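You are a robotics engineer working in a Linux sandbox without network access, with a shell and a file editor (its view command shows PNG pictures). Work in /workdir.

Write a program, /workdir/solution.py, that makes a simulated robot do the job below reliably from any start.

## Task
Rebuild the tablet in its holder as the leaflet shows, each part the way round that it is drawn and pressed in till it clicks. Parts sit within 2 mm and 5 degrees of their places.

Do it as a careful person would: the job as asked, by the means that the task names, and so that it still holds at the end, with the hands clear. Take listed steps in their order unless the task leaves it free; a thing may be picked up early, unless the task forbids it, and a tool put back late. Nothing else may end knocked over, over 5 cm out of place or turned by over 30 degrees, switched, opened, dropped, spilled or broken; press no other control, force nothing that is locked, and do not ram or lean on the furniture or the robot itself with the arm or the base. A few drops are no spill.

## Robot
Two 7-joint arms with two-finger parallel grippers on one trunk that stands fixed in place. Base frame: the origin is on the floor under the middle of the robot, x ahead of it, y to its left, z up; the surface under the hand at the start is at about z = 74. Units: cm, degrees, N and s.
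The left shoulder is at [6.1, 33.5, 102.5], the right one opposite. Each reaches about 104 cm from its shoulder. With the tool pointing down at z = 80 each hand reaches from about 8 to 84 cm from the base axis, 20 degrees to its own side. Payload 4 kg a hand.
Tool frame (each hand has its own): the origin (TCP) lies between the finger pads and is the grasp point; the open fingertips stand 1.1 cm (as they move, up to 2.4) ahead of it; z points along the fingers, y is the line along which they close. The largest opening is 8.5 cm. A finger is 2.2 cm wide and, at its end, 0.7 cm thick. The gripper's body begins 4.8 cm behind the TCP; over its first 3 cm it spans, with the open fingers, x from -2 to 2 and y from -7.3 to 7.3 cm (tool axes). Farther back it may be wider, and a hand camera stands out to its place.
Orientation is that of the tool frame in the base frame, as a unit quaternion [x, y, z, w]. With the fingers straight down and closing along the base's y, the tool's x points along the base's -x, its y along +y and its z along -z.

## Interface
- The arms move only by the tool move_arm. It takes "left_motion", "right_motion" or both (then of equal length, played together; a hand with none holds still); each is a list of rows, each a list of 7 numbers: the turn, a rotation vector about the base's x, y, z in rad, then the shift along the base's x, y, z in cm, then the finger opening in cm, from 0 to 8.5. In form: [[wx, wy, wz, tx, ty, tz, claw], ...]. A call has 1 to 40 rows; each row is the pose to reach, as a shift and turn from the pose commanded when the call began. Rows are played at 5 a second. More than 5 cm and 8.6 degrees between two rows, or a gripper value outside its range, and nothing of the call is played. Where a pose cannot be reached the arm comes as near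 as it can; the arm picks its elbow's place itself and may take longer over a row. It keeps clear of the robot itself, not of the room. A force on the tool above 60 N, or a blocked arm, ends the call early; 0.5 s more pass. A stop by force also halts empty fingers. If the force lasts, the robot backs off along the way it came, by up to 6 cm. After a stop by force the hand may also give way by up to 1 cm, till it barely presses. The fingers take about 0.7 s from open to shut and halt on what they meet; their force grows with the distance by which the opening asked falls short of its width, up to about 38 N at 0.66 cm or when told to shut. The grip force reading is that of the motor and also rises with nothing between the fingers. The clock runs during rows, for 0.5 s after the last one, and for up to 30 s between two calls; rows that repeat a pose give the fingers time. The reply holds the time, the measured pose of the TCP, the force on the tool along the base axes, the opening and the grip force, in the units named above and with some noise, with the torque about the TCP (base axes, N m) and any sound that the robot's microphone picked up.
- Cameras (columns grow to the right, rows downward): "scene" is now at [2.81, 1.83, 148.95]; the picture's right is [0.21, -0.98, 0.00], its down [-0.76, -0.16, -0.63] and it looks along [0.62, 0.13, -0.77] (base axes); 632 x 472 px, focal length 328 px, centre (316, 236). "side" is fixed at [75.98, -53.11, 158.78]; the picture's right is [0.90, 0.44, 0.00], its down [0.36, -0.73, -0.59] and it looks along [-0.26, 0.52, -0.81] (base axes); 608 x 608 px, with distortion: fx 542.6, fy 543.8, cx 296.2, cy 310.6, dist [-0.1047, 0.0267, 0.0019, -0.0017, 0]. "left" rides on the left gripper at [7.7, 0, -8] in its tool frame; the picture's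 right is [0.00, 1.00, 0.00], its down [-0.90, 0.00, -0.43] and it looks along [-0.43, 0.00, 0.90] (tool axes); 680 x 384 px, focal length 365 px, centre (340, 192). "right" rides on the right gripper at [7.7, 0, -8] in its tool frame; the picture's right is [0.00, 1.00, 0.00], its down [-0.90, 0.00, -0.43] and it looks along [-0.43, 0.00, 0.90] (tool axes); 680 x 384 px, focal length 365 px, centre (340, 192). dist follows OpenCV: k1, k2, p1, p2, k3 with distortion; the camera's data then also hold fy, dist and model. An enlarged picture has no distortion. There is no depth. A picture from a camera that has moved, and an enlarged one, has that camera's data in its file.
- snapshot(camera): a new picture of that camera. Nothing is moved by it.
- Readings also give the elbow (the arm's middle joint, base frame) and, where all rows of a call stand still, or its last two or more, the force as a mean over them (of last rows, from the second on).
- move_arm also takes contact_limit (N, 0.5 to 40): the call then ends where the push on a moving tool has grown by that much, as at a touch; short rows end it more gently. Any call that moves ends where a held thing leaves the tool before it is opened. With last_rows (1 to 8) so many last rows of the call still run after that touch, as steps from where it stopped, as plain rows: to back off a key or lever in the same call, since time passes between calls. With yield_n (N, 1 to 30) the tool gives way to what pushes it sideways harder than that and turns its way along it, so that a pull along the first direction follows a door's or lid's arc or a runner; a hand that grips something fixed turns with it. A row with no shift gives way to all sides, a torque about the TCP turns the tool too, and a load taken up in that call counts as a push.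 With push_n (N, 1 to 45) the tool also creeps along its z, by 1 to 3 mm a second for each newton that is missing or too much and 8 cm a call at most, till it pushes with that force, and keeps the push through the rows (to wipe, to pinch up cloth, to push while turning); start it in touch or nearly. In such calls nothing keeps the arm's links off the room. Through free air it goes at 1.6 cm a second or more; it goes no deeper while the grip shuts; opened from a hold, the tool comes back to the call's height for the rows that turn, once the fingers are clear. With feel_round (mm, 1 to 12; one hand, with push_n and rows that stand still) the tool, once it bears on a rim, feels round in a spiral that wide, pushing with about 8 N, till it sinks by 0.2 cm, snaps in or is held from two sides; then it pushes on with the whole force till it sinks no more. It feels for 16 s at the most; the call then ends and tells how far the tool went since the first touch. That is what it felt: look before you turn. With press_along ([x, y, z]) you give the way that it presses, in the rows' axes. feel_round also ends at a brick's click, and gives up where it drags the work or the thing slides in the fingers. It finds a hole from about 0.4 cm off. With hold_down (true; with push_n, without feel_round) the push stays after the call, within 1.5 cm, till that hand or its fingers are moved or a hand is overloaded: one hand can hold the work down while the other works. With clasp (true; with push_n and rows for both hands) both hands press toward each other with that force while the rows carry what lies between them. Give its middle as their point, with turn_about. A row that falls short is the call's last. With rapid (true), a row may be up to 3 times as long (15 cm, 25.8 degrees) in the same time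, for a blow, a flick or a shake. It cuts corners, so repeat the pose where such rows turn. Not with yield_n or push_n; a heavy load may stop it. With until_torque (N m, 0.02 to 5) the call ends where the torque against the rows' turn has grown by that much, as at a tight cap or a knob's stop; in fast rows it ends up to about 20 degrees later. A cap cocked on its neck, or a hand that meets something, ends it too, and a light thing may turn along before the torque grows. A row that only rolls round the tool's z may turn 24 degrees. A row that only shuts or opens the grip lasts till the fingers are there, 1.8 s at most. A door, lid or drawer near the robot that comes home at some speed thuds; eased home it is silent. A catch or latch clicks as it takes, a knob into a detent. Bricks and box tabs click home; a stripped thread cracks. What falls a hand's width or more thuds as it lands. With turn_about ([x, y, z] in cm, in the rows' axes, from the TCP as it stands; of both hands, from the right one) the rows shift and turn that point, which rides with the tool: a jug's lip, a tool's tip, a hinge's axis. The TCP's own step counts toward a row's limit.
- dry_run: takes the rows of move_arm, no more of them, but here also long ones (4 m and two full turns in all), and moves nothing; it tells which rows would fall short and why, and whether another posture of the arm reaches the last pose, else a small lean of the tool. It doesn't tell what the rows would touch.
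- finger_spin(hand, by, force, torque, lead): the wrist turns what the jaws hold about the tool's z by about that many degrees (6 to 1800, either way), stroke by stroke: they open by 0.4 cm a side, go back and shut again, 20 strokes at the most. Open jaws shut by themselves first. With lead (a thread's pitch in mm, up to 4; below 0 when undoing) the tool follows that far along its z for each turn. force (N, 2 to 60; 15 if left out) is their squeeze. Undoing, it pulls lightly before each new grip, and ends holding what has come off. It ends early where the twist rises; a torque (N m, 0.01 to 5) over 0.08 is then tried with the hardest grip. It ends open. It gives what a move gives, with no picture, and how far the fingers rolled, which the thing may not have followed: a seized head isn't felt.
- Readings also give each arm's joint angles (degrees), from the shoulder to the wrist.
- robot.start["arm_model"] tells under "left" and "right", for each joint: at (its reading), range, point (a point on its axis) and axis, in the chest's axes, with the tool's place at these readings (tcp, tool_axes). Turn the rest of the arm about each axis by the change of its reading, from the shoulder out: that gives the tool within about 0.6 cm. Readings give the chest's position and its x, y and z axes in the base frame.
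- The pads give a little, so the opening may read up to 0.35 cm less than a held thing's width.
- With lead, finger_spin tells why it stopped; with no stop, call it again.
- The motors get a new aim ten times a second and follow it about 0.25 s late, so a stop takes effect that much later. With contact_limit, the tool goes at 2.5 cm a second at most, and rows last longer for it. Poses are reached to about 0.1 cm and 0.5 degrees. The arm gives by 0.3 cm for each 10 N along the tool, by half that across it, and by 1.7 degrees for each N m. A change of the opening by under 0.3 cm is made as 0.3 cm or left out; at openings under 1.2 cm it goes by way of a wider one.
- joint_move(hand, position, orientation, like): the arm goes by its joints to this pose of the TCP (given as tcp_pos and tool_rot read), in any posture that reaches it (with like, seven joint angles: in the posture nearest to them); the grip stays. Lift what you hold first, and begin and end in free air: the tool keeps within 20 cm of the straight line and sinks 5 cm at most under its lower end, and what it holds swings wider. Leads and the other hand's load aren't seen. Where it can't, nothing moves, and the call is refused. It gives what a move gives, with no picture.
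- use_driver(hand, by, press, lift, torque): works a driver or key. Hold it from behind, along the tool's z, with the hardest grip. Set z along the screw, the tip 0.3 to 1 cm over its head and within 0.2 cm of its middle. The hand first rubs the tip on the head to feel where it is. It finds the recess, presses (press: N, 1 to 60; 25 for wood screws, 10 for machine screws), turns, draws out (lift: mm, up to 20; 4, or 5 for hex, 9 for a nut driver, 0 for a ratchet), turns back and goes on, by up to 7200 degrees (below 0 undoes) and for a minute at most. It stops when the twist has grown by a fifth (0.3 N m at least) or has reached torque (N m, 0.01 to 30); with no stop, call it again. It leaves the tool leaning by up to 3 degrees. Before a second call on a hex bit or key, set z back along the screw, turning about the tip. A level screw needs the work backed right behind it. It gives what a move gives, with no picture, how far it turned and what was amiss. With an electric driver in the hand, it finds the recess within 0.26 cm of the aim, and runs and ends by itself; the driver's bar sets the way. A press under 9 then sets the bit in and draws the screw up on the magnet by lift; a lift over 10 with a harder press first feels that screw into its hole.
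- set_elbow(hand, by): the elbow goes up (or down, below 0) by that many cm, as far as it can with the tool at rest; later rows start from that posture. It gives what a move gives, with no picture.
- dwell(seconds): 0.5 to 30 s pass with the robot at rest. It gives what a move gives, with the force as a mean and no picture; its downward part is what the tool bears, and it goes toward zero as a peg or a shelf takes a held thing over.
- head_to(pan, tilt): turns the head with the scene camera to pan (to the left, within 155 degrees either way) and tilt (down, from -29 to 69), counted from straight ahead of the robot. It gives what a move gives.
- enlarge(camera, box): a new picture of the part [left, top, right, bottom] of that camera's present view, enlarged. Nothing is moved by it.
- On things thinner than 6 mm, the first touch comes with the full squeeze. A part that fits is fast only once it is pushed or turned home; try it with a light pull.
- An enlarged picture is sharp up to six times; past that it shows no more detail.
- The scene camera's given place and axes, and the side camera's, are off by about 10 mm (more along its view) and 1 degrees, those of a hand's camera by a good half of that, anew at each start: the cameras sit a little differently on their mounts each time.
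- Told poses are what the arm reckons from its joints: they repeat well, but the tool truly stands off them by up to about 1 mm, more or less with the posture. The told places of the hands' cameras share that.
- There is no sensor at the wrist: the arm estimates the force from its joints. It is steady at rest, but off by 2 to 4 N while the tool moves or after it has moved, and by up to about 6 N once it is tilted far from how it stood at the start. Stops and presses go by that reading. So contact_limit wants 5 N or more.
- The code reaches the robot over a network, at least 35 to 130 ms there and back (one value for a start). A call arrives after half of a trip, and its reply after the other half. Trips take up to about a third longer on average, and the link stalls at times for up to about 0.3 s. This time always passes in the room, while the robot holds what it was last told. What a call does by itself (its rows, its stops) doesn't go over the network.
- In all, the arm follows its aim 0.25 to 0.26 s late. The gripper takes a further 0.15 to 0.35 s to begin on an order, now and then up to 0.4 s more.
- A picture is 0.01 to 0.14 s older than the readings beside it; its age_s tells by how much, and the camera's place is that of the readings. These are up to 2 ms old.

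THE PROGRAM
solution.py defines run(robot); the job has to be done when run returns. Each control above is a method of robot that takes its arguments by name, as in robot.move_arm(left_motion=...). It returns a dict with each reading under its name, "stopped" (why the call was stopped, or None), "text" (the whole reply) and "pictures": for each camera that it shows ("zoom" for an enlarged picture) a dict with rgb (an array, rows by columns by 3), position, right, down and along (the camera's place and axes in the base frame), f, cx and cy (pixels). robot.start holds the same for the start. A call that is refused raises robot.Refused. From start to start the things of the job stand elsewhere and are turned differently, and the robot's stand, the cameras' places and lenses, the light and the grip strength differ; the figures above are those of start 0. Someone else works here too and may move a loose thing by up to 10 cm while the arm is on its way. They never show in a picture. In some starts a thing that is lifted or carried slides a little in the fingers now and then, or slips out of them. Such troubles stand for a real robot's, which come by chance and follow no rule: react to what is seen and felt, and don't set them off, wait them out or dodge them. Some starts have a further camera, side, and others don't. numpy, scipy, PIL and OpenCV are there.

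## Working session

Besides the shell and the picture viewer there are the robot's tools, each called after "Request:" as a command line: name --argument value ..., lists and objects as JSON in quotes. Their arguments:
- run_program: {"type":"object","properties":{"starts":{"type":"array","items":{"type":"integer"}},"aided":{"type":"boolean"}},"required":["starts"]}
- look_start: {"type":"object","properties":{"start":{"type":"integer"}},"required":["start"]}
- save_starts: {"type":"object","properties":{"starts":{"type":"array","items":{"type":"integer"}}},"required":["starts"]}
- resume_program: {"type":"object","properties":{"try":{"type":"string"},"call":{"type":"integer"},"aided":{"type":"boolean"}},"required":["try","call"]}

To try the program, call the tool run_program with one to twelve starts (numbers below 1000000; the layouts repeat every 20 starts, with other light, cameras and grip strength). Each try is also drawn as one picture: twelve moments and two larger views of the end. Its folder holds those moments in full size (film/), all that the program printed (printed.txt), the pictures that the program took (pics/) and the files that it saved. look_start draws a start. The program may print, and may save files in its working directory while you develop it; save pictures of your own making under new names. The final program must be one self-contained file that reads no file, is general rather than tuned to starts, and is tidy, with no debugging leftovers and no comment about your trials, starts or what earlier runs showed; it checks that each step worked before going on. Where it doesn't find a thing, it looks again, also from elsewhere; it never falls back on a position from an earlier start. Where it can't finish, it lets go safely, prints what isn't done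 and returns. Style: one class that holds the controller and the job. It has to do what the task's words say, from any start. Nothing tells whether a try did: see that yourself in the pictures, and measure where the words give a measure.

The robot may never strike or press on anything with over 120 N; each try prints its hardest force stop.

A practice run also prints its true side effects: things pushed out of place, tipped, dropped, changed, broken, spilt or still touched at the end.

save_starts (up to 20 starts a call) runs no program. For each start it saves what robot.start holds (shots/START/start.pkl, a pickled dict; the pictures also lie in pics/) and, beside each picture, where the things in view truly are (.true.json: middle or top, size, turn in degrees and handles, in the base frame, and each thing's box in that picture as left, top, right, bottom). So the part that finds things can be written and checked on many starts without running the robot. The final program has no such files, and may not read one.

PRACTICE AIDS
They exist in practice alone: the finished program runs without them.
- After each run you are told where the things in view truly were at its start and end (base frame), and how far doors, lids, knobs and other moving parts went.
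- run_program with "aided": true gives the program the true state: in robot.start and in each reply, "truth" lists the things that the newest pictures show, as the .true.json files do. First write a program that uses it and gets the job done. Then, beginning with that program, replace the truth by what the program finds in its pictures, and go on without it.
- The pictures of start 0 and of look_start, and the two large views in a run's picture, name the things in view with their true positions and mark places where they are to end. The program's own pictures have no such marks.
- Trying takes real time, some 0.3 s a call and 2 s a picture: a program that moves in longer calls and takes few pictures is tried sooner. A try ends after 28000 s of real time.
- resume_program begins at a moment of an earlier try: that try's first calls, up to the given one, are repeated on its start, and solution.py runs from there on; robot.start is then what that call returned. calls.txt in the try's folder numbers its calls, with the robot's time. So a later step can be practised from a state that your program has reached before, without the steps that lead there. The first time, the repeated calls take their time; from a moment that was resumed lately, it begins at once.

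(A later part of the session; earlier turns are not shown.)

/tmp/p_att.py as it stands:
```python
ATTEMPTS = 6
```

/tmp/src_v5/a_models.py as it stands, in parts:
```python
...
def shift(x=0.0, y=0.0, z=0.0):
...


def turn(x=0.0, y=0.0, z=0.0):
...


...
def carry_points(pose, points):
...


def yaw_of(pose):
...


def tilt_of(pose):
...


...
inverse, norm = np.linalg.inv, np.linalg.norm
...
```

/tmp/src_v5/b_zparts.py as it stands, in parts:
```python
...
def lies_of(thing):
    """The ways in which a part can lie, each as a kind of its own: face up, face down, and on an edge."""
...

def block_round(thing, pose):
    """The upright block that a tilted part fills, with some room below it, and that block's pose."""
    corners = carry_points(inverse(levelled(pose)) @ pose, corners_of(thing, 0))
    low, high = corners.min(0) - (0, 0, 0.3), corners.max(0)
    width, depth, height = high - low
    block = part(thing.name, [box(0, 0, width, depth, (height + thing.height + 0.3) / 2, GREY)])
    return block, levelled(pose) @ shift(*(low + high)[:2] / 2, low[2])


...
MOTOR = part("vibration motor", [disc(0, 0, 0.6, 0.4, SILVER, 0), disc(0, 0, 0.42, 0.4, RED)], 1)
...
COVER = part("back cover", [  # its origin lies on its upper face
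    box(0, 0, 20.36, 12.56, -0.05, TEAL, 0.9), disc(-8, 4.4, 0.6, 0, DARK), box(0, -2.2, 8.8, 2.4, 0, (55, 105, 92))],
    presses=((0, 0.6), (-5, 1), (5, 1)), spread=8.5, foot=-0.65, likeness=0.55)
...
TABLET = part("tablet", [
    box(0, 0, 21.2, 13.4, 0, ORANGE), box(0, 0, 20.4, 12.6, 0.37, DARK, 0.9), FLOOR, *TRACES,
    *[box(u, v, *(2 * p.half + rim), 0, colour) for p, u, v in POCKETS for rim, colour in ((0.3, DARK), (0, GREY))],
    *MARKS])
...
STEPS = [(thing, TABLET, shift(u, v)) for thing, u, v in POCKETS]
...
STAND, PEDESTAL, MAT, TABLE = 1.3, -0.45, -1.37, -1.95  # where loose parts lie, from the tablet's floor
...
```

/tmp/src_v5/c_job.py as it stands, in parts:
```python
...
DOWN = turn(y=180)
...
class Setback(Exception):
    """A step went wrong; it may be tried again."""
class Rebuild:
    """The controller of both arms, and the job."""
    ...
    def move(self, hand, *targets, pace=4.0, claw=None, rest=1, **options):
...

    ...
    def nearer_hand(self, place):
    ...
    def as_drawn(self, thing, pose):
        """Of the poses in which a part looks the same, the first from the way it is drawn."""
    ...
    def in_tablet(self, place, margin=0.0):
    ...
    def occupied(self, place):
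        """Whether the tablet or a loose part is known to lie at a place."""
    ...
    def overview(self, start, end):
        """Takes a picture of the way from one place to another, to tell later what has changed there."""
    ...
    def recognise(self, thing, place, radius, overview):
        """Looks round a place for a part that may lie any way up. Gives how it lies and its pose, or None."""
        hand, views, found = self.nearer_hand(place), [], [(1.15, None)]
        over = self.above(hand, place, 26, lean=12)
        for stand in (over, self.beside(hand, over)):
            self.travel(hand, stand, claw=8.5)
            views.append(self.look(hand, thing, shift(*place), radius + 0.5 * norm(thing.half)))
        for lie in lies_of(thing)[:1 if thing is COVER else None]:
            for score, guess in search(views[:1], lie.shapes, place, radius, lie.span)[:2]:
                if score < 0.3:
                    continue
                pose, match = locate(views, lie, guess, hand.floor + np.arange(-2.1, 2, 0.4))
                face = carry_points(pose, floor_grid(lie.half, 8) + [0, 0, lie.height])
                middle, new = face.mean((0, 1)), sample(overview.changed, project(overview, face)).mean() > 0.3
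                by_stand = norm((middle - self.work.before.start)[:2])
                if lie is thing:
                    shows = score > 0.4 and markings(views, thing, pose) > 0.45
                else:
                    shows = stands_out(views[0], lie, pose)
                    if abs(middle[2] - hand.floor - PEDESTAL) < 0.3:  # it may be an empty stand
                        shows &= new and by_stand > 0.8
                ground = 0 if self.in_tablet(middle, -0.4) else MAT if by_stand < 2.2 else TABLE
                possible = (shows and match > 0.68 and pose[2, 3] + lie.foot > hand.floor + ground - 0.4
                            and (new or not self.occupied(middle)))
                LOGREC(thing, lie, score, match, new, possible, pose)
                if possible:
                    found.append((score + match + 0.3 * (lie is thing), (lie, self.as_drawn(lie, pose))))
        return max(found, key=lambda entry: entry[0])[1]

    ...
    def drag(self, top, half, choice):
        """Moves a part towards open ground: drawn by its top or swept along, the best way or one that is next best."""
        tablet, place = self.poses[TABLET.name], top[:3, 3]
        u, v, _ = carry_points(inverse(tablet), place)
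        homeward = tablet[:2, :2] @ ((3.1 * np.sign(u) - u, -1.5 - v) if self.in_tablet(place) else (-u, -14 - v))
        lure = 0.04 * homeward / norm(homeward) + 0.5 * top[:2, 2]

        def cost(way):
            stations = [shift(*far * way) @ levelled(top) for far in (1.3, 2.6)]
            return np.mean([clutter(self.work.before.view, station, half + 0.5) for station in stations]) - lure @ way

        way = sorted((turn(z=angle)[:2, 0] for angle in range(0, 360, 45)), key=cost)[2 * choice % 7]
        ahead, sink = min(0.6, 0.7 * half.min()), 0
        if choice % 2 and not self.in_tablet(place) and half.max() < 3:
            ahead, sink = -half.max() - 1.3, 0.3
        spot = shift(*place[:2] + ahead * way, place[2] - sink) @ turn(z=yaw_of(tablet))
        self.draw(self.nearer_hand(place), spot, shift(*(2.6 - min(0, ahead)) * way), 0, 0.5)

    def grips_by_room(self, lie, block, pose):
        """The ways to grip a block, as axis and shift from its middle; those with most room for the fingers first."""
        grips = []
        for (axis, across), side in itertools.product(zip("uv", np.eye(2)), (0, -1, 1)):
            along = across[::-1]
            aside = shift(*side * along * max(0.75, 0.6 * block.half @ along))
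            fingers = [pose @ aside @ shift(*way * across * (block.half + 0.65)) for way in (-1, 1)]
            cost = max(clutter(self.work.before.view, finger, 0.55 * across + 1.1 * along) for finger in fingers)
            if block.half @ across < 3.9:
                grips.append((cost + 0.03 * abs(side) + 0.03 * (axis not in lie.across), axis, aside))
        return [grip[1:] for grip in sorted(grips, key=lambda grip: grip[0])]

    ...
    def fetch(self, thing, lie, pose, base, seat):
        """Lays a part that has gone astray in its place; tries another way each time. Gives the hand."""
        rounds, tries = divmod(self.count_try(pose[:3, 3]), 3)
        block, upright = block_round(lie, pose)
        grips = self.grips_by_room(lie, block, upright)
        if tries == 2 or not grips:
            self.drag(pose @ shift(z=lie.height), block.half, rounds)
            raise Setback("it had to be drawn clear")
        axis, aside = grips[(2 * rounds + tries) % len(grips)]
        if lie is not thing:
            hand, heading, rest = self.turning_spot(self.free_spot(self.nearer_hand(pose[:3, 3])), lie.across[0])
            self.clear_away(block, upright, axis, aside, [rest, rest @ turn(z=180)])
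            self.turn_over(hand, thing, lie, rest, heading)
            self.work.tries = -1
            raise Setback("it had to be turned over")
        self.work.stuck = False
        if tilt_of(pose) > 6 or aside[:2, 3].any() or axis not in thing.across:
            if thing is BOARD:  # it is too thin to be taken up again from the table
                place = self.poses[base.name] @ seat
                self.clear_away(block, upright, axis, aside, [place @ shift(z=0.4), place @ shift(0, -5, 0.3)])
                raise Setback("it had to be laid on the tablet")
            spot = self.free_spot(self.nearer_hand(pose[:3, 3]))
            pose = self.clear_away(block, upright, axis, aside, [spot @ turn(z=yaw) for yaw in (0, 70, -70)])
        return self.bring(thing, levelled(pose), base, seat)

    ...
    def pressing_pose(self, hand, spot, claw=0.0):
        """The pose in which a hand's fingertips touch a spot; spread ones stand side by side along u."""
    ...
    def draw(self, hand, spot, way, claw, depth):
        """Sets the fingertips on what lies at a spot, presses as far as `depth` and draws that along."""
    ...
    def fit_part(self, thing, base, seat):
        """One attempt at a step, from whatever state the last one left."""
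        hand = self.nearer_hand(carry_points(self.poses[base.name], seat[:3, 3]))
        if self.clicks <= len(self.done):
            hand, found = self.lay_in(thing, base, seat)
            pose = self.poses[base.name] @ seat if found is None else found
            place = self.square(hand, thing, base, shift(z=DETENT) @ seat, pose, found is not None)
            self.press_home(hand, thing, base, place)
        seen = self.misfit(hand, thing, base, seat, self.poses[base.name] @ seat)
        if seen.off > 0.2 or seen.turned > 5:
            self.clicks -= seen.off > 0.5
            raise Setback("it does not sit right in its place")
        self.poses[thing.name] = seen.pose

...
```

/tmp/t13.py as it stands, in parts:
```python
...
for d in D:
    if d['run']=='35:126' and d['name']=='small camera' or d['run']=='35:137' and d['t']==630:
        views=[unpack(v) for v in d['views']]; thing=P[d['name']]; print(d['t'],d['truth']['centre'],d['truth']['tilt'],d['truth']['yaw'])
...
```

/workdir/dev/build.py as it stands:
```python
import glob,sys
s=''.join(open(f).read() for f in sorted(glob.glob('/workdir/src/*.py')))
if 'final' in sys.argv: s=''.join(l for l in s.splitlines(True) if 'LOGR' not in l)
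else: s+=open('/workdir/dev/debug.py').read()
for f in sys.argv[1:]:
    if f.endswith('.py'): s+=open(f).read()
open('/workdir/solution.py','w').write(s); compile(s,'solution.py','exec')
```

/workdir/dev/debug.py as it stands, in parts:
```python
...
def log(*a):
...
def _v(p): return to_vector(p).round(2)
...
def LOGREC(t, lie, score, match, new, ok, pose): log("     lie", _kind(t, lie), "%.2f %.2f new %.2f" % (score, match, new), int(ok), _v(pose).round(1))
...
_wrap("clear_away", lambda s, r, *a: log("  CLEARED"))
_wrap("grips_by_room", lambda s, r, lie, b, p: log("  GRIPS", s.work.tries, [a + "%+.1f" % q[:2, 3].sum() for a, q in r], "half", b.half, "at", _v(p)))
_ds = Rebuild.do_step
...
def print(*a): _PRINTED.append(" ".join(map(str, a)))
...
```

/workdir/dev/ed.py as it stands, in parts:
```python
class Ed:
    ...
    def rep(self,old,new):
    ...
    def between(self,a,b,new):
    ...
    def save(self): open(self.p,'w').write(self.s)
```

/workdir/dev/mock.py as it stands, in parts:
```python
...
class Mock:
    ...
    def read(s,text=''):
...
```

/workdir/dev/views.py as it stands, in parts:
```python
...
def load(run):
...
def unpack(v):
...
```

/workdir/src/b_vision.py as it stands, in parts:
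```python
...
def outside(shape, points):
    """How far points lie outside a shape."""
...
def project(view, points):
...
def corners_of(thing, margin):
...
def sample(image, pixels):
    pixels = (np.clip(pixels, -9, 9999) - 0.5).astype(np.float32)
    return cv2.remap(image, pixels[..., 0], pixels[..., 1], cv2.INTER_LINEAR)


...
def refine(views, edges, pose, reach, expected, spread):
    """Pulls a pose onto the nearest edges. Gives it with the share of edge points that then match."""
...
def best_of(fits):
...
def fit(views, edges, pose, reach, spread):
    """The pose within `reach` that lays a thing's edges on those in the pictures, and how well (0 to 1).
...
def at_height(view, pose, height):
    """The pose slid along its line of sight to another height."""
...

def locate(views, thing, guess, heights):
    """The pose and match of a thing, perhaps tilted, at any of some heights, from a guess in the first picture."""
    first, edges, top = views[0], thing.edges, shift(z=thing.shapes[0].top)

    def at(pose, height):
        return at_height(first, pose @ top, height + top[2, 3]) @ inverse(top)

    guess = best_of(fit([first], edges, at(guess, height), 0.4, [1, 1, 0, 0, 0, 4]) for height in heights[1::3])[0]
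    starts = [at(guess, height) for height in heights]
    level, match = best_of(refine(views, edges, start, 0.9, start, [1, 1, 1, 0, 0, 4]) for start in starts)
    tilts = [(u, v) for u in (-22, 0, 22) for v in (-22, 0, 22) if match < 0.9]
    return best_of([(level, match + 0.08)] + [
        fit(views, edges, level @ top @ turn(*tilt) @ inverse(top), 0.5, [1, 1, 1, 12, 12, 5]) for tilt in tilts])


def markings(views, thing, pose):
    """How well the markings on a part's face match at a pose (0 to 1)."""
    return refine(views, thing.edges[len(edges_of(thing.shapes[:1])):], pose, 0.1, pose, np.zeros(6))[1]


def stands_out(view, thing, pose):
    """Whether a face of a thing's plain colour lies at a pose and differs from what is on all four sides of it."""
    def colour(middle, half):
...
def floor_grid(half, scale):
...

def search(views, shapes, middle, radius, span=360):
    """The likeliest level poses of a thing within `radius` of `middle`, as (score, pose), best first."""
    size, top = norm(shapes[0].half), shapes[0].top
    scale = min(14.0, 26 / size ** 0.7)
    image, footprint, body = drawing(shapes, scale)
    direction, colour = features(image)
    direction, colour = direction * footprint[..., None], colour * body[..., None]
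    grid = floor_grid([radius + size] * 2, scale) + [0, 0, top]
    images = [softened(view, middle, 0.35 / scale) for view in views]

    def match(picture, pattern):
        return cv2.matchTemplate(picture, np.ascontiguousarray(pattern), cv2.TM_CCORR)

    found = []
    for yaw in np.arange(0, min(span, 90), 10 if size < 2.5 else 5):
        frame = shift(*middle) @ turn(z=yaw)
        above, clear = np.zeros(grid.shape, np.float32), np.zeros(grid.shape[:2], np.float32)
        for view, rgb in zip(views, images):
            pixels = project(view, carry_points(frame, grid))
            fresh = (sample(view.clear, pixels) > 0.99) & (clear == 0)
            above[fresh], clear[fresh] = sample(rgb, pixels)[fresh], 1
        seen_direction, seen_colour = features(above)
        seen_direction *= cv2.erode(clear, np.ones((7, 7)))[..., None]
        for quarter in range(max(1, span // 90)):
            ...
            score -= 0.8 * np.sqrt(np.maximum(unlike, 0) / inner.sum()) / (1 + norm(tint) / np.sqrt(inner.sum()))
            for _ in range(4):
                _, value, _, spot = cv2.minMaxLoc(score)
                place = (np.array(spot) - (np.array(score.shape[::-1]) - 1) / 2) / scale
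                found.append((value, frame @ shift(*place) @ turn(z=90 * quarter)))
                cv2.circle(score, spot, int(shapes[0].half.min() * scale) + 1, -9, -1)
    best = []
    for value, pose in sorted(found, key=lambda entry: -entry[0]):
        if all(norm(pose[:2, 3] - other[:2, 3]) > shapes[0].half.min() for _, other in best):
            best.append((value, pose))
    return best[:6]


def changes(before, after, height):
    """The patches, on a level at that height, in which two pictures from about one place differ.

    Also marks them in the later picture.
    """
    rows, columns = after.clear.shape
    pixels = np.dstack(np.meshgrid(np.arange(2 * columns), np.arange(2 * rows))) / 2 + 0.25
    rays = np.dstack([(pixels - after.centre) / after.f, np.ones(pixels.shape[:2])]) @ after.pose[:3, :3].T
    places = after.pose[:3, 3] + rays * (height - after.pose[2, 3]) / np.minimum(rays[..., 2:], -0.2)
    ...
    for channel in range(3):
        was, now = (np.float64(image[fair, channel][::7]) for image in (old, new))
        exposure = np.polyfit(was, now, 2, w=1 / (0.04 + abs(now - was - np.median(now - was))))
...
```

```bash
cd /workdir && ls runs/03[35]_*/views.pkl; python3 dev/mkpairs.py 33:101 33:106 33:113 35:121 35:126 35:133 35:137 36:41 36:42 36:43 36:44; python3 /tmp/t13.py | sed 's/np.float64//g'
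```

```text
runs/033_start101/views.pkl
runs/033_start106/views.pkl
runs/033_start113/views.pkl
runs/035_start121/views.pkl
runs/035_start126/views.pkl
runs/035_start133/views.pkl
runs/035_start137/views.pkl
359 235
[0, 0, 0, 0, 0, 0, 0, 0, 0, 0, 0, 0, 0, 0, 0, 0, 0, 0, 0, 0, 0, 0, 0, 0, 0, 0, 0, 0, 0, 0, 0, 0, 0, 0, 0, 0, 0, 0, 0, 0, 0, 0, 0, 0, 0, 0, 0, 0, 0, 0, 0, 0, 0, 0, 0, 0, 0, 0, 0, 0, 0, 0, 0, 0, 0, 0, 0, 0, 0, 0, 0, 0, 0, 0, 0, 0, 0, 0, 0, 0, 0, 0, 0, 0, 0, 0, 0, 0, 0, 0, 0, 0, 0, 0, 0, 0, 0, 0, 0, 0, 0, 0, 0, 0, 0, 0, 0, 0, 0, 0, 0, 0, 0, 0, 0, 0, 0, 0, 0, 0, 0, 1, 1, 1, 1, 1, 1, 2, 2, 3, 3, 3, 3, 3, 3, 3, 4, 4, 4, 5, 5, 5, 5, 6, 6, 7, 7, 7, 7, 8, 9, 9, 9, 9, 10, 10, 10, 10, 11, 12, 13, 15, 15, 17, 18, 18, 18, 18, 18, 20, 27, 28, 31, 36, 36, 37, 41, 45, 50, 53, 54, 56, 90, 90, 90, 90, 90, 90, 90, 90, 90, 90, 90, 90, 90, 152, 156, 156, 160, 166, 168, 169, 169, 169, 169, 169, 169, 169, 172, 173, 177, 177, 180, 180, 180, 180, 180, 180, 180, 180, 180, 180, 180, 180, 180, 180, 180, 180, 180, 180, 180, 180, 180, 180, 180]Traceback (most recent call last):
  File "/tmp/t13.py", line 5, in <module>
    views=[unpack(v) for v in d['views']]; thing=P[d['name']]; print(d['t'],d['truth']['centre'],d['truth']['tilt'],d['truth']['yaw'])
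                                                                            ~~~~~~~~~~^^^^^^^^^^
TypeError: list indices must be integers or slices, not str
```

```bash
cd /workdir && sed -i "s/    if d\['run'\]=='35:126' and d\['name'\]=='small camera' or/    if d['truth'] and d['run']=='35:126' and d['name']=='small camera' or/" /tmp/t13.py && python3 /tmp/t13.py | sed 's/np.float64//g; s/np.float32//g; s/[(),]//g'
```

```text
735 [71.6 -0.9 74.3] 180 150.0
 single [74.3 1.0 75.5 0.61 76.7 0.7 77.9 0.71]
 both [74.0 0.56 74.0 0.56 74.0 0.6 74.0 0.58 74.1 0.56 74.1 0.56 75.0 0.51 75.5 0.52 76.3 0.48 77.2 0.47 78.1 0.59]
 -> [71.6 -0.9 74.   7.1  4.2 58.8] 0.75
831 [71.8 -0.6 74.3] 180 150.0
 single [74.3 0.97 75.5 0.89 76.7 0.73 77.9 0.81]
 both [74.1 0.62 74.1 0.61 74.1 0.62 74.1 0.62 74.1 0.58 74.2 0.49 75.4 0.44 76.0 0.57 76.3 0.55 77.3 0.58 78.1 0.68]
 -> [72.3 -1.  78.1 -0.   0.  59.4] 0.76
630 [77.7 13.3 74.7] 90 -90.0
 single [74.3 1.0 75.5 0.88 76.7 0.94 77.9 0.93]
 both [74.1 0.64 73.9 0.6 73.9 0.6 74.0 0.6 74.0 0.64 75.3 0.69 75.5 0.71 75.7 0.75 76.4 0.71 77.3 0.75 77.6 0.73]
 -> [ 78.4  13.5  77.4   0.5 -29.8   0.1] 0.86
```

```bash
cd /workdir && cat > /tmp/e2.py <<'EOF'
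exec(open('/workdir/dev/ed.py').read())
e=Ed('/workdir/src/b_vision.py')
e.between('def locate','def markings','''def locate(views, thing, guess, heights):
    """The pose and match of a thing, perhaps tilted, at any of some heights, from a guess in the first picture."""
    first, edges, top = views[0], thing.edges, shift(z=thing.shapes[0].top)

    def at(pose, height):
        return at_height(first, pose @ top, height + top[2, 3]) @ inverse(top)

    def judged(pose, match):  # the pictures need not agree to a hair
        apart = [refine([view], edges, pose, 0.1, pose, [0.01, 0.01, 0, 0, 0, 0])[1] for view in views]
        return pose, max(match, np.mean(apart)) + 0.08 * (tilt_of(pose) < 1)

    give = [1, 1, 0, 0, 0, 4] if tilt_of(guess) < 1 else [1, 1, 0, 10, 10, 5]
    guess = best_of(fit([first], edges, at(guess, height), 0.4, give) for height in heights[1::3])[0]
    starts = [at(guess, height) for height in heights]
    pose, match = best_of(judged(*refine(views, edges, start, 0.9, start, np.maximum(give, 1) * (1, 1, 1, 0, 0, 1)))
                          for start in starts)
    tilts = [(u, v) for u in (-22, 0, 22) for v in (-22, 0, 22) if match < 0.98]
    return best_of([(pose, match)] + [
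        judged(*fit(views, edges, pose @ top @ turn(*tilt) @ inverse(top), 0.5, [1, 1, 1, 12, 12, 5])) for tilt in tilts])


''')
e.rep('''def search(views, shapes, middle, radius, span=360):
    """The likeliest level poses of a thing within `radius` of `middle`, as (score, pose), best first."""''','''def search(views, shapes, middle, radius, span=360, slope=np.eye(4)):
    """The likeliest poses of a thing on a plane within `radius` of `middle`, as (score, pose), best first."""''')
e.rep('frame = shift(*middle) @ turn(z=yaw)','frame = shift(*middle) @ slope @ turn(z=yaw)')
e.rep('if all(norm(pose[:2, 3] - other[:2, 3]) > shapes[0].half.min()','if all(norm(pose[:3, 3] - other[:3, 3]) > shapes[0].half.min()')
e.save()
EOF
cp -r src /tmp/src_v5b; python3 /tmp/e2.py
cat > dev/t14.py <<'EOF'
# offline: all candidates of recognition for the stored pairs. usage: t14.py PART NPARTS OUT [steep]
exec(open('/workdir/dev/views.py').read().split("if __name__")[0])
cv2.setNumThreads(1)
D=pickle.load(open('/tmp/rec_pairs.pkl','rb')); P={p.name:p for p,_,_ in STEPS}; out=[]
SLOPES=[turn(*45*turn(z=a)[:3,0]) for a in range(0,360,45)]
if 'steep' in sys.argv: D=[d for d in D if d['truth'] and 25<d['truth']['tilt']<80]
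for d in D[int(sys.argv[1])::int(sys.argv[2])]:
    views=[unpack(v) for v in d.pop('views')]; thing=P[d['name']]; floor=d['holder'][2,3]; heights=floor+np.arange(-2.1,2,0.4); d['rows']=[]; t0=time.time()
    C=[(lie,s,g) for lie in lies_of(thing) for s,g in search(views[:1],lie.shapes,d['place'],d['radius'],lie.span)[:2]]
    t1=time.time()
    C+=[(thing,s,g) for s,g in sorted((search(views[:1],thing.shapes,d['place'],1.4*d['radius'],thing.span,sl)[0] for sl in SLOPES),key=lambda e:-e[0])[:3]]
    t2=time.time()
    for lie,score,guess in C:
        if score<0.3: continue
        pose,match=locate(views,lie,guess,heights)
        d['rows'].append(dict(kind="UP" if lie is thing else "EDGE" if lie.height>thing.height else "DOWN",slope=tilt_of(guess)>1,score=score,match=match,pose=pose,c=carry_points(pose,(0,0,lie.height/2)),
            low=carry_points(pose,corners_of(lie,0))[:,2].min()-floor,extra=markings(views,thing,pose) if lie is thing else stands_out(views[0],lie,pose)))
    d['time']=(t1-t0,t2-t1,time.time()-t2); out.append(d)
    for v in views: v.rgb=v.clear=None
    pickle.dump(out,open('/tmp/%s_%s.pkl'%(sys.argv[3],sys.argv[1]),'wb'))
EOF
cat > dev/t14s.py <<'EOF'
exec(open('/workdir/dev/lib.py').read())
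for f in sorted(glob.glob('/tmp/%s_?.pkl'%sys.argv[1])):
  for d in pickle.load(open(f,'rb')):
    t=d['truth']; print(d['run'],d['t'],d['name'],t['tilt'],np.round(d['time'],1))
    for r in sorted(d['rows'],key=lambda r:-r['score']-r['match'])[:3]: print('    ',r['kind'],'S'*int(r['slope']),'%.2f %.2f x%.2f'%(r['score'],r['match'],r['extra']),(r['c']-t['centre']).round(1),'tilt %.0f low %.1f'%(tilt_of(r['pose']),r['low']))
EOF
export OMP_NUM_THREADS=1 OPENBLAS_NUM_THREADS=1; (python3 dev/t14.py 0 2 st steep & python3 dev/t14.py 1 2 st steep; wait); python3 dev/t14s.py st
```

```text
33:101 1845 small shield 41 [ 0.3  0.7 14. ]
     EDGE  0.47 1.00 x0.00 [ 0.7  0.1 -0.5] tilt 0 low -2.0
     EDGE  0.52 0.88 x0.00 [ 0.9  0.1 -0.6] tilt 8 low -2.3
     EDGE  0.52 0.86 x0.00 [ 0.9  0.1 -0.5] tilt 8 low -2.1
33:106 3358 vibration motor 37 [ 0.1  0.1 12.6]
     UP S 0.79 0.88 x0.83 [-0.   0.  -0.1] tilt 35 low -2.1
     UP S 0.70 0.91 x0.83 [-0.  -0.  -0.1] tilt 32 low -2.1
     UP  0.73 0.86 x0.83 [-0.  -0.  -0.2] tilt 29 low -2.1
33:106 3492 vibration motor 36 [0.3 0.3 8.1]
     UP  0.78 1.01 x0.83 [-0.  -0.1 -0.1] tilt 0 low -1.7
     EDGE  0.84 0.85 x1.00 [ 4.1 -8.7  3.5] tilt 0 low 1.4
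     UP S 0.70 0.97 x1.00 [-0.   0.  -0.1] tilt 37 low -2.1
35:121 1790 charging board 56 [0.2 1.2 3.3]
     UP S 0.50 0.85 x0.83 [0.  0.1 0. ] tilt 54 low -1.4
     UP S 0.46 0.61 x0.55 [-0.1  0.2  0.2] tilt 47 low -1.1
35:126 1678 charging board 45 [0.2 1.2 4.9]
     UP S 0.46 0.79 x0.71 [0. 0. 0.] tilt 44 low -1.4
     UP S 0.45 0.70 x0.79 [ 0.   0.1 -1. ] tilt 21 low -2.1
     UP S 0.37 0.62 x0.61 [0.  0.1 0.6] tilt 38 low -0.8
35:137 2012 loudspeaker 31 [ 0.3  0.9 15.4]
     UP  0.73 0.95 x0.94 [ 0.  -0.  -0.1] tilt 30 low -1.5
     DOWN  0.67 0.92 x0.00 [ 0.1 -0.1 -0.8] tilt 0 low -1.7
     UP S 0.76 0.81 x0.73 [ 0.1 -0.   0.3] tilt 19 low -1.0
33:101 6582 loudspeaker 50 [ 0.3  0.7 11.9]
     UP S 0.78 0.96 x0.91 [0. 0. 0.] tilt 50 low -1.4
     EDGE  0.53 1.00 x1.00 [ 0.   0.7 -0.4] tilt 0 low -1.8
     UP S 0.77 0.71 x0.66 [ 0.  -0.2 -1.6] tilt 67 low -3.1
33:106 3462 vibration motor 36 [0.3 0.3 7.6]
     UP  0.77 1.04 x0.94 [ 0.  -0.1 -0.1] tilt 0 low -1.7
     EDGE  0.80 0.88 x0.00 [ 4.3 -8.7  0.8] tilt 2 low -1.3
     UP S 0.69 0.98 x0.94 [ 0.  -0.  -0.1] tilt 25 low -2.0
33:113 4197 battery 28 [0.7 4.1 7.8]
     UP  0.51 0.99 x1.00 [-0.   0.1 -0. ] tilt 28 low -2.1
     UP S 0.40 0.99 x1.00 [-0.   0.1 -0. ] tilt 27 low -2.1
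     UP S 0.34 0.72 x0.65 [ 1.2 -0.2 -0.7] tilt 44 low -4.0
35:126 1358 antenna 54 [ 0.3  0.7 12.3]
     DOWN  0.59 0.89 x1.00 [ 0.1 -0.  -0.5] tilt 0 low -1.6
     UP S 0.61 0.78 x0.54 [ 0.1 -0.   0. ] tilt 55 low -1.4
     EDGE  0.54 0.86 x0.00 [ 0.5 -0.2  4.3] tilt 0 low 2.2
35:126 2853 camera window 53 [0.3 1.1 8.9]
     EDGE  0.64 0.96 x0.00 [ 0.7 -0.4 -0. ] tilt 0 low -1.5
     EDGE  0.58 0.96 x0.00 [ 0.7 -0.4 -0. ] tilt 0 low -1.5
     UP S 0.61 0.81 x0.77 [ 0.2 -0.1 -0.1] tilt 51 low -1.5
35:137 2128 battery 27 [0.7 3.6 8.8]
     UP  0.51 0.79 x0.52 [ 0.  -0.1 -1.5] tilt 0 low -2.1
     UP S 0.39 0.85 x0.71 [-0.1  0.  -0.3] tilt 25 low -2.2
     UP S 0.37 0.67 x0.58 [ 1.1 -0.1  0.3] tilt 45 low -3.0
```

```bash
cd /workdir && export OMP_NUM_THREADS=1 OPENBLAS_NUM_THREADS=1; (python3 dev/t14.py 0 2 all & python3 dev/t14.py 1 2 all; wait); echo finished
```

```text
Still running in the background as job /tmp/bash_jobs.1000/703dbbd62021 (pid 18339).
```

```bash
cd /workdir && python3 -c "
import pickle
print([len(pickle.load(open('/tmp/all_%d.pkl'%i,'rb'))) for i in (0,1)])"; free -m | head -2
```

```text
[144, 144]
               total        used        free      shared  buff/cache   available
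Mem:            3984         707        3045          13         479        3277
```

```bash
cd /workdir && cat > dev/t14e.py <<'EOF'
exec(open('/workdir/dev/lib.py').read())
D=[d for f in sorted(glob.glob('/tmp/all_?.pkl')) for d in pickle.load(open(f,'rb'))]
P={p.name:p for p,_,_ in STEPS}
def ok(d,r):
    inside=outside(TABLET.shapes[0],carry_points(inverse(d['holder']),r['c'])[:2])
    ground=0 if inside<-0.4 else TABLE
    if r['kind']=='UP': shows=r['score']>0.4 and r['extra']>0.45
    else: shows=r['extra']
    top=1.0 if inside<1.5 else 0.45
    return shows and r['match']>0.68 and ground-0.45<r['low']<top
def verdict(d,r):
    t=d['truth']
    if r is None: return 'miss' if t else 'none'
    if not t: return 'FALSE'
    kind='UP' if t['tilt']<75 else 'EDGE' if t['tilt']<105 else 'DOWN'; tilt=min(abs(t['tilt']-k) for k in (0,90,180)) if kind!='UP' else t['tilt']
    e=r['c']-t['centre']
    if norm(e[:2])>1.2: return 'ELSE'
    if r['kind']!=kind: return 'KIND'
    if norm(e[:2])>0.35 or abs(e[2])>0.4: return 'PLACE'
    return 'tilt' if abs(tilt_of(r['pose'])-tilt)>12 else 'ok'
def pick(d,f,slopes=True):
    R=[r for r in d['rows'] if ok(d,r) and (slopes or not r['slope']) and f(r)>0]
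    return max(R,key=f) if R else None
from collections import Counter
F={'old':lambda r:r['score']+r['match']+0.3*(r['kind']=='UP')-1.15,
   'b':lambda r:0.5*r['score']+r['match']+0.4*(r['kind']=='UP')*r['extra']-0.9,
   'c':lambda r:r['score']+r['match']+0.4*(r['kind']=='UP')*r['extra']-1.15,
   'd':lambda r:r['score']+r['match']+0.4*(r['kind']=='UP')*r['extra']-1.15-0.1*r['slope']}
if __name__=='__main__':
  for k,f in F.items():
    for s in (False,True): print(k,s,sorted(Counter(verdict(d,pick(d,f,s)) for d in D).items()))
  for d in D:
    r=pick(d,F[sys.argv[1]]); v=verdict(d,r); t=d['truth']
    if v not in ('ok','none','FALSE'):
        print(v,d['run'],d['t'],d['name'][:12],t['tilt'],*(r and (r['kind']+'S'*int(r['slope']),'%.2f %.2f x%.2f'%(r['score'],r['match'],r['extra']),(r['c']-t['centre']).round(1),'t%.0f low %.1f'%(tilt_of(r['pose']),r['low'])) or ()))
EOF
python3 dev/t14e.py d
```

```text
old False [('ELSE', 6), ('FALSE', 15), ('KIND', 2), ('PLACE', 6), ('miss', 18), ('none', 109), ('ok', 194), ('tilt', 9)]
old True [('ELSE', 7), ('FALSE', 20), ('KIND', 1), ('PLACE', 5), ('miss', 13), ('none', 104), ('ok', 199), ('tilt', 10)]
b False [('ELSE', 6), ('FALSE', 16), ('KIND', 3), ('PLACE', 5), ('miss', 18), ('none', 108), ('ok', 194), ('tilt', 9)]
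b True [('ELSE', 7), ('FALSE', 21), ('KIND', 1), ('PLACE', 5), ('miss', 13), ('none', 103), ('ok', 199), ('tilt', 10)]
c False [('ELSE', 6), ('FALSE', 15), ('KIND', 3), ('PLACE', 5), ('miss', 18), ('none', 109), ('ok', 194), ('tilt', 9)]
c True [('ELSE', 7), ('FALSE', 20), ('KIND', 1), ('PLACE', 5), ('miss', 13), ('none', 104), ('ok', 199), ('tilt', 10)]
d False [('ELSE', 6), ('FALSE', 15), ('KIND', 3), ('PLACE', 5), ('miss', 18), ('none', 109), ('ok', 194), ('tilt', 9)]
d True [('ELSE', 7), ('FALSE', 20), ('KIND', 1), ('PLACE', 5), ('miss', 13), ('none', 104), ('ok', 199), ('tilt', 10)]
miss 33:101 3158 vibration mo 168
miss 33:101 5243 charging boa 0
ELSE 33:101 7414 loudspeaker 90 UP 0.72 0.85 x0.69 [1.7 2.8 0.5] t0 low 0.0
ELSE 33:101 8986 battery 0 UPS 0.43 0.75 x0.63 [-4.5  2.5  0.6] t9 low -0.2
ELSE 33:101 9147 battery 0 UP 0.55 1.07 x1.00 [-0.3 -2.5  0.4] t0 low 0.1
miss 33:106 599 wide shield 169
PLACE 33:106 2905 small camera 152 DOWN 0.64 1.01 x1.00 [-0.   0.  -0.5] t0 low -2.2
PLACE 33:106 3051 small camera 166 DOWN 0.75 1.08 x1.00 [-0.  -0.  -0.4] t0 low -2.1
miss 33:106 3288 small camera 169
tilt 33:106 3492 vibration mo 36 UP 0.78 1.01 x0.83 [-0.  -0.1 -0.1] t0 low -1.7
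tilt 35:126 1134 vibration mo 18 UP 0.78 1.08 x1.00 [-0.1 -0.1  0.1] t0 low 0.2
tilt 35:126 1945 loudspeaker 18 UP 0.78 0.94 x0.60 [ 0.1 -0.1 -0.1] t0 low -1.8
tilt 35:133 761 small camera 17 UP 0.70 0.97 x0.84 [-0.  -0.  -0.1] t0 low 0.0
miss 33:101 3555 card reader 90
miss 33:101 4741 antenna 0
miss 33:101 5044 charging boa 0
miss 33:101 5200 charging boa 0
miss 33:101 5793 headphone so 9
ELSE 33:101 7383 loudspeaker 90 UP 0.73 0.92 x0.84 [ 1.9  2.8 -0.2] t0 low -0.7
ELSE 33:101 7444 loudspeaker 90 UP 0.72 0.83 x0.69 [1.7 2.8 0.5] t0 low 0.0
miss 33:101 8871 battery 0
ELSE 33:101 9247 battery 0 UP 0.57 1.04 x0.92 [-0.5 -2.8  0.3] t0 low -0.1
tilt 33:106 3014 small camera 156 DOWN 0.66 1.08 x1.00 [-0.  -0.  -0.1] t0 low -1.8
miss 33:106 3124 small camera 169
tilt 33:106 3462 vibration mo 36 UP 0.77 1.04 x0.94 [ 0.  -0.1 -0.1] t0 low -1.7
miss 33:113 3034 vibration mo 90
tilt 35:121 234 wide shield 15 UP 0.78 1.04 x0.94 [0. 0. 0.] t0 low -1.7
tilt 35:121 619 small camera 156 DOWN 0.76 1.05 x1.00 [ 0.  -0.1 -0.4] t0 low -0.2
KIND 35:121 1335 antenna 18 DOWN 0.77 1.08 x1.00 [ 0.1  0.  -0. ] t0 low -1.6
miss 35:126 831 small camera 180
tilt 35:126 1821 headphone so 0 UPS 0.61 0.81 x0.75 [ 0.1 -0.  -0. ] t14 low -2.2
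tilt 35:133 892 vibration mo 15 UP 0.83 1.07 x0.94 [-0.1  0.1 -0.1] t0 low 0.1
PLACE 35:133 1557 loudspeaker 90 EDGE 0.48 1.03 x1.00 [-0.1  0.  -0.5] t0 low -2.4
PLACE 35:137 630 large camera 90 EDGE 0.84 0.87 x1.00 [-0.   0.2  1.5] t0 low -0.5
PLACE 35:137 2128 battery 27 UP 0.51 0.79 x0.52 [ 0.  -0.1 -1.5] t0 low -2.1
ELSE 36:44 808 battery 1 UP 0.62 1.05 x1.00 [ 1.9  6.7 -0.1] t0 low 0.1
```

```bash
cd /workdir && cat > /tmp/t15.py <<'EOF'
__name__='x'
exec(open('/workdir/dev/t14e.py').read())
for d in D:
    if verdict(d,pick(d,F['d']))=='miss':
        t=d['truth']; R=sorted([r for r in d['rows'] if norm(r['c'][:2]-t['centre'][:2])<0.8],key=F['d'])[::-1]
        print(d['run'],d['t'],d['name'][:12],t['tilt'],t['centre'][2],'|',*[' '.join((r['kind']+'S'*int(r['slope']),'%.2f %.2f x%.2f'%(r['score'],r['match'],r['extra']),'dz%.1f'%(r['c']-t['centre'])[2],'t%.0f;'%tilt_of(r['pose']))) for r in R[:2]])
EOF
python3 /tmp/t15.py
cat > /tmp/t13.py <<'EOF'
exec(open('/workdir/dev/views.py').read().split("if __name__")[0])
D=pickle.load(open('/tmp/rec_pairs.pkl','rb')); P={p.name:p for p,_,_ in STEPS}
for d in D:
    if (d['run'],d['t']) in (('35:126',831),('35:137',630),('35:126',735)):
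        views=[unpack(v) for v in d['views']]; thing=P[d['name']]; lie=lies_of(thing)[1+(d['t']==630)]
        score,guess=search(views[:1],lie.shapes,d['place'],d['radius'],lie.span)[0]
        g=at_height(views[0],guess,74.0)
        a,b=[fit([v],lie.edges,g,0.5,[1,1,0,0,0,4]) for v in views]
        print(d['t'],(b[0]-a[0])[:3,3],a[1],b[1],(views[1].pose-views[0].pose)[:3,3])
EOF
python3 /tmp/t13.py
```

```text
33:101 3158 vibration mo 168 76.3 | DOWN 0.85 1.08 x0.00 dz-0.1 t0; EDGE 0.62 0.84 x0.00 dz0.1 t0;
33:101 5243 charging boa 0 75.8 | UP 0.69 1.07 x0.96 dz-0.1 t0; UPS 0.42 0.99 x0.97 dz-0.2 t3;
33:106 599 wide shield 169 74.5 | DOWN 0.62 1.06 x0.00 dz0.1 t0; UP 0.61 0.76 x0.10 dz0.1 t0;
33:106 3288 small camera 169 74.5 | DOWN 0.76 1.07 x0.00 dz-0.2 t0; EDGE 0.38 0.94 x0.00 dz-0.3 t0;
33:101 3555 card reader 90 76.3 | EDGE 0.88 1.08 x1.00 dz-0.2 t0; EDGE 0.76 1.08 x1.00 dz-0.3 t0;
33:101 4741 antenna 0 75.8 | UP 0.72 1.08 x1.00 dz-0.2 t0; UPS 0.66 1.00 x1.00 dz-0.2 t11;
33:101 5044 charging boa 0 75.8 | UP 0.68 1.05 x0.90 dz-0.2 t0; UPS 0.42 0.97 x0.94 dz-0.2 t3;
33:101 5200 charging boa 0 75.8 | UPS 0.49 1.00 x0.93 dz-0.1 t3; UPS 0.38 0.97 x0.90 dz-0.0 t2;
33:101 5793 headphone so 9 75.7 |
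33:101 8871 battery 0 75.8 | UP 0.67 1.08 x0.97 dz-0.1 t0; UPS 0.46 0.96 x0.93 dz-0.2 t12;
33:106 3124 small camera 169 74.5 | DOWN 0.75 1.05 x0.00 dz-0.2 t0; EDGE 0.40 0.94 x0.00 dz0.3 t0;
33:113 3034 vibration mo 90 76.6 | EDGE 0.53 0.93 x0.00 dz2.7 t0; DOWN 0.41 0.83 x0.00 dz0.2 t0;
35:126 831 small camera 180 74.3 | DOWN 0.75 0.76 x1.00 dz4.0 t0; EDGE 0.34 0.72 x0.00 dz0.1 t0;
735 [ 0.008 -0.099  0.   ] 1.0 1.0 [-5.917  0.137 -0.051]
831 [ 0.03  -0.095  0.   ] 1.0 1.0 [-5.905  0.057  0.063]
630 [-0.017  0.068  0.   ] 1.0 1.0 [-5.982 -0.055  0.021]
```

```bash
cd /workdir && cat > /tmp/t16.py <<'EOF'
__name__='x'
exec(open('/workdir/dev/t14e.py').read())
old=[verdict(d,pick(d,F['d'])) for d in D]
for d in D:
    for r in d['rows']:
        if r['kind']!='UP' and r['match']>1.0 and r['score']>0.6: r['extra']=1
for d,o in zip(D,old):
    r=pick(d,F['d']); v=verdict(d,r)
    if v!=o: print(o,'->',v,d['run'],d['t'],d['name'],r['kind'],'%.2f %.2f low %.1f'%(r['score'],r['match'],r['low']))
print(Counter((d['name'][:8],pick(d,F['d'])['kind']+'S'*int(pick(d,F['d'])['slope'])) for d in D if verdict(d,pick(d,F['d']))=='FALSE'))
print([(d['name'][:8],'%.2f %.2f %.2f t%.0f'%(r['score'],r['match'],r['extra'],tilt_of(r['pose']))) for d in D for r in [pick(d,F['d'])] if verdict(d,r)=='FALSE' and r['slope']])
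EOF
python3 /tmp/t16.py
```

```text
miss -> ok 33:101 3158 vibration motor DOWN 0.85 1.08 low 0.1
miss -> ok 33:106 599 wide shield DOWN 0.62 1.06 low -1.6
miss -> ok 33:106 3288 small camera DOWN 0.76 1.07 low -1.9
none -> FALSE 35:121 1499 antenna EDGE 0.60 1.03 low -0.8
ok -> PLACE 35:133 1558 loudspeaker EDGE 0.69 1.05 low -2.3
miss -> ok 33:106 3124 small camera DOWN 0.75 1.05 low -1.9
none -> FALSE 35:121 1586 antenna EDGE 0.62 1.02 low -1.1
Counter({('loudspea', 'UP'): 5, ('battery', 'UP'): 3, ('antenna', 'EDGE'): 2, ('charging', 'UPS'): 2, ('large ca', 'DOWN'): 2, ('loudspea', 'EDGE'): 2, ('vibratio', 'UPS'): 1, ('headphon', 'UPS'): 1, ('battery', 'DOWN'): 1, ('main boa', 'UPS'): 1, ('loudspea', 'UPS'): 1, ('large ca', 'EDGE'): 1})
[('vibratio', '0.59 1.00 1.00 t38'), ('headphon', '0.43 1.00 1.00 t5'), ('charging', '0.45 0.90 0.80 t45'), ('charging', '0.47 0.90 0.88 t53'), ('main boa', '0.50 0.81 0.76 t11'), ('loudspea', '0.54 0.76 0.63 t34')]
```

```bash
cd /workdir && cat > /tmp/e3.py <<'EOF'
exec(open('/workdir/dev/ed.py').read())
e=Ed('/workdir/src/b_vision.py')
e.rep('''        apart = [refine([view], edges, pose, 0.1, pose, [0.01, 0.01, 0, 0, 0, 0])[1] for view in views]
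        return pose, max(match, np.mean(apart)) + 0.08 * (tilt_of(pose) < 1)
''','''        apart = [refine([view], edges, pose, 0.5, pose, [1, 1, 0, 0, 0, 0]) for view in views]
        alone = np.mean([own_match - norm((own - pose)[:3, 3]) for own, own_match in apart])
        return pose, max(match, alone) + 0.08 * (tilt_of(pose) < 1)
''')
e.rep('''    give = [1, 1, 0, 0, 0, 4] if tilt_of(guess) < 1 else [1, 1, 0, 10, 10, 5]
    guess = best_of(fit([first], edges, at(guess, height), 0.4, give) for height in heights[1::3])[0]
    starts = [at(guess, height) for height in heights]
    pose, match = best_of(judged(*refine(views, edges, start, 0.9, start, np.maximum(give, 1) * (1, 1, 1, 0, 0, 1)))
                          for start in starts)
''','''    spread = [1, 1, 0, 0, 0, 4] if tilt_of(guess) < 1 else [1, 1, 0, 10, 10, 5]
    guess = best_of(fit([first], edges, at(guess, height), 0.4, spread) for height in heights[1::3])[0]
    starts = [at(guess, height) for height in heights]
    pose, match = best_of(judged(*refine(views, edges, start, 0.9, start, [1, 1, 1, 0, 0, 4])) for start in starts)
''').rep('match < 0.98]','match < 0.95]')
e.save()
e=Ed('/workdir/src/b_zparts.py')
e.rep('''def block_round(''','''def candidates(view, thing, place, radius):
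    """Guesses at a part round a place, lying any way up or leaning on something, as (lie, score, pose)."""
    lies, slopes = lies_of(thing), [turn(*45 * turn(z=angle)[:3, 0]) for angle in range(0, 360, 45)]
    if thing is COVER:
        lies, slopes = [thing], []
    level = [(lie, *entry) for lie in lies for entry in search([view], lie.shapes, place, radius, lie.span)[:2]]
    leaning = [(thing, *search([view], thing.shapes, place, 1.4 * radius, thing.span, slope)[0]) for slope in slopes]
    return [entry for entry in level + sorted(leaning, key=lambda entry: -entry[1])[:2] if entry[1] > 0.3]


def block_round(''').save()
e=Ed('/workdir/src/c_job.py')
e.between('        for lie in lies_of(thing)[:1 if thing is COVER','        return max(found, key=lambda entry: entry[0])[1]','''        heights = hand.floor + np.arange(TABLE - 0.15, 2 if thing is COVER or self.in_tablet(place, 2) else 0.5, 0.4)
        for lie, score, guess in candidates(views[0], thing, place, radius):
            pose, match = locate(views, lie, guess, heights)
            face = carry_points(pose, floor_grid(lie.half, 8) + [0, 0, lie.height])
            middle, new = face.mean((0, 1)), sample(overview.changed, project(overview, face)).mean() > 0.3
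            by_stand = norm((middle - self.work.before.start)[:2])
            marks = markings(views, thing, pose) if lie is thing else 0
            if lie is thing:
                shows = score > 0.4 and marks > 0.45
            else:
                shows = stands_out(views[0], lie, pose) or (
                    new and lie.height == thing.height and score > 0.6 and match > 1)
                if abs(middle[2] - hand.floor - PEDESTAL) < 0.3:  # it may be an empty stand
                    shows &= new and by_stand > 0.8
            ground = 0 if self.in_tablet(middle, -0.4) else MAT if by_stand < 2.2 else TABLE
            possible = (shows and match > 0.68 and pose[2, 3] + lie.foot > hand.floor + ground - 0.4
                        and (new or not self.occupied(middle)))
            LOGREC(thing, lie, score, match, new, possible, pose)
            if possible:
                found.append((score + match + 0.4 * marks - 0.1 * (tilt_of(guess) > 1), (lie, self.as_drawn(lie, pose))))
''')
e.rep('''        ahead, sink = min(0.6, 0.7 * half.min()), 0
''','''        hand, spot = self.nearer_hand(place), shift(*place) @ turn(z=yaw_of(tablet))
        flat = tilt_of(self.pressing_pose(hand, spot) @ DOWN) < 1  # flat fingertips may overhang the part
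        ahead, sink = 0.7 if flat else min(0.6, 0.7 * half.min()), 0
''').rep('''        spot = shift(*place[:2] + ahead * way, place[2] - sink) @ turn(z=yaw_of(tablet))
        self.draw(self.nearer_hand(place), spot, shift(*(2.6 - min(0, ahead)) * way), 0, 0.5)
''','''        self.draw(hand, shift(*ahead * way, -sink) @ spot, shift(*(2.6 - min(0, ahead)) * way), 0, 0.5)
''')
e.rep('''    def grips_by_room(self, lie, block, pose):
        """The ways to grip a block, as axis and shift from its middle; those with most room for the fingers first."""
        grips = []
''','''    def grips_by_room(self, lie, lying):
        """The ways to grip a part, as axis and shift from its middle; those with most room for the fingers first."""
        (block, pose), grips = block_round(lie, lying), []
''').rep('''            if block.half @ across < 3.9:
''','''            cost += max(0, abs(across @ pose[:2, :2].T @ lying[:2, 2]) - 0.35)  # what it leans on is in the way
            if block.half @ across < 3.9:
''').rep('self.grips_by_room(lie, block, upright)','self.grips_by_room(lie, pose)')
e.rep('''        if seen.off > 0.2 or seen.turned > 5:
''','''        if seen.off > 0.2 or seen.turned > 5 or self.clicks <= len(self.done):
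''')
e.save()
Ed('/workdir/dev/debug.py').rep('''lambda s, r, lie, b, p: log("  GRIPS", s.work.tries, [a + "%+.1f" % q[:2, 3].sum() for a, q in r], "half", b.half, "at", _v(p))''','''lambda s, r, lie, p: log("  GRIPS", s.work.tries, [a + "%+.1f" % q[:2, 3].sum() for a, q in r], "half")''').save()
Ed('/workdir/dev/t14.py').between('    C=[(lie','    for lie,score,guess in C','''    t1=time.time(); C=candidates(views[0],thing,d['place'],d['radius']); t2=time.time()
    if outside(TABLET.shapes[0],carry_points(inverse(d['holder']),d['place'])[:2])>2: heights=heights[:7]
''').rep("25<d['truth']['tilt']<80]","(14<d['truth']['tilt']<175 or d['run']=='35:126' and d['name']=='small camera')]").save()
EOF
python3 /tmp/e3.py; mkdir -p /tmp/old_all; mv /tmp/all_?.pkl /tmp/old_all/; export OMP_NUM_THREADS=1 OPENBLAS_NUM_THREADS=1; (python3 dev/t14.py 0 2 all steep & python3 dev/t14.py 1 2 all steep; wait); sed -i "s/else: shows=r\['extra'\]/else: shows=r['extra'] or r['kind']=='DOWN' and r['match']>1 and r['score']>0.6/" dev/t14e.py; python3 dev/t14e.py d | tail -n +8
```

```text
d True [('ELSE', 3), ('KIND', 1), ('PLACE', 4), ('miss', 2), ('ok', 32), ('tilt', 9)]
ELSE 33:101 7383 loudspeaker 90 UP 0.73 0.93 x0.77 [ 1.9  2.9 -0.7] t0 low -1.2
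ELSE 33:101 7444 loudspeaker 90 UP 0.72 0.92 x0.78 [ 1.8  2.9 -0.4] t0 low -0.9
tilt 33:106 3014 small camera 156 DOWN 0.66 1.08 x1.00 [ 0.  -0.  -0.1] t0 low -1.8
tilt 33:106 3462 vibration mo 36 UP 0.77 1.03 x0.94 [ 0.  -0.1 -0.1] t0 low -1.7
miss 33:113 3034 vibration mo 90
tilt 35:121 234 wide shield 15 UP 0.78 1.03 x0.92 [0. 0. 0.] t0 low -1.7
KIND 35:121 1335 antenna 18 DOWN 0.77 1.08 x1.00 [ 0.1  0.  -0. ] t0 low -1.6
tilt 35:126 1134 vibration mo 18 UP 0.78 1.08 x1.00 [-0.1 -0.1  0.1] t0 low 0.2
tilt 35:133 892 vibration mo 15 UP 0.83 1.07 x0.94 [-0.1  0.1 -0.1] t0 low 0.1
miss 33:101 3555 card reader 90
ELSE 33:101 7414 loudspeaker 90 UP 0.72 0.90 x0.80 [ 1.8  2.9 -0.4] t0 low -0.9
PLACE 33:106 2905 small camera 152 DOWN 0.64 0.98 x1.00 [-0.   0.  -0.5] t0 low -2.2
PLACE 33:106 3051 small camera 166 DOWN 0.75 1.07 x1.00 [-0.  -0.  -0.4] t0 low -2.1
tilt 33:106 3492 vibration mo 36 UP 0.78 1.01 x0.83 [-0.  -0.1 -0.1] t0 low -1.7
tilt 35:121 619 small camera 156 DOWN 0.76 1.05 x1.00 [ 0.  -0.1 -0.4] t0 low -0.2
tilt 35:126 1945 loudspeaker 18 UP 0.78 0.97 x0.60 [ 0.1 -0.1 -0.1] t0 low -1.8
tilt 35:133 761 small camera 17 UP 0.70 0.95 x0.85 [-0.  -0.  -0.1] t0 low 0.0
PLACE 35:133 1557 loudspeaker 90 EDGE 0.72 1.04 x1.00 [-0.1  0.  -0.5] t0 low -2.4
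PLACE 35:137 2128 battery 27 UP 0.51 0.77 x0.60 [-0.  -0.  -1.1] t0 low -1.7
```

```bash
cd /workdir && cat > dev/p_lean.py <<'EOF'

# practice only: lets each small part fall off the edge of its own stand once
_sd = Rebuild.set_down
_RNG = [None]
def _sd2(s, hand, thing, goal, base=None):
    if _RNG[0] is None: _RNG[0] = np.random.default_rng(int(abs(s.holder[0, 3] + s.holder[1, 3]) * 1000))
    rng = _RNG[0]
    if len(s.done) and not hasattr(s.work, "dropped"):
        s.work.dropped = True
        way = turn(z=rng.uniform(0, 360))[:2, 0]; way *= rng.uniform(0.75, 1.3) * (abs(way) @ thing.half if thing is not MOTOR else 0.6)
        pose = hand.aim @ hand.held
        log("  FORCED DROP", way)
        s.move(hand, pose @ shift(*way, -rng.uniform(0.3, 1.2)) @ inverse(hand.held))
        s.move(hand, hand.aim, claw=hand.claw + 1.2, rest=2); raise Setback("dropped on purpose")
    return _sd(s, hand, thing, goal, base)
Rebuild.set_down = _sd2
ATTEMPTS = 12
del STEPS[12:-3]
_ds3 = Rebuild.do_step
Rebuild.do_step = lambda s, step: step[0] is not COVER and _ds3(s, step)
EOF
cp -r src /tmp/src_v6
python3 dev/build.py /tmp/p_att.py && timeout 550 python3 dev/mock.py 13 slip=5 row=20 last=6 | tail -4; python3 dev/build.py dev/p_lean.py
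```

```text
2 lines; [] ['The tablet is rebuilt.']
small shield: it slipped out of the fingers
The tablet is rebuilt.
seated 9 of 17 t 548.3999999999911
```

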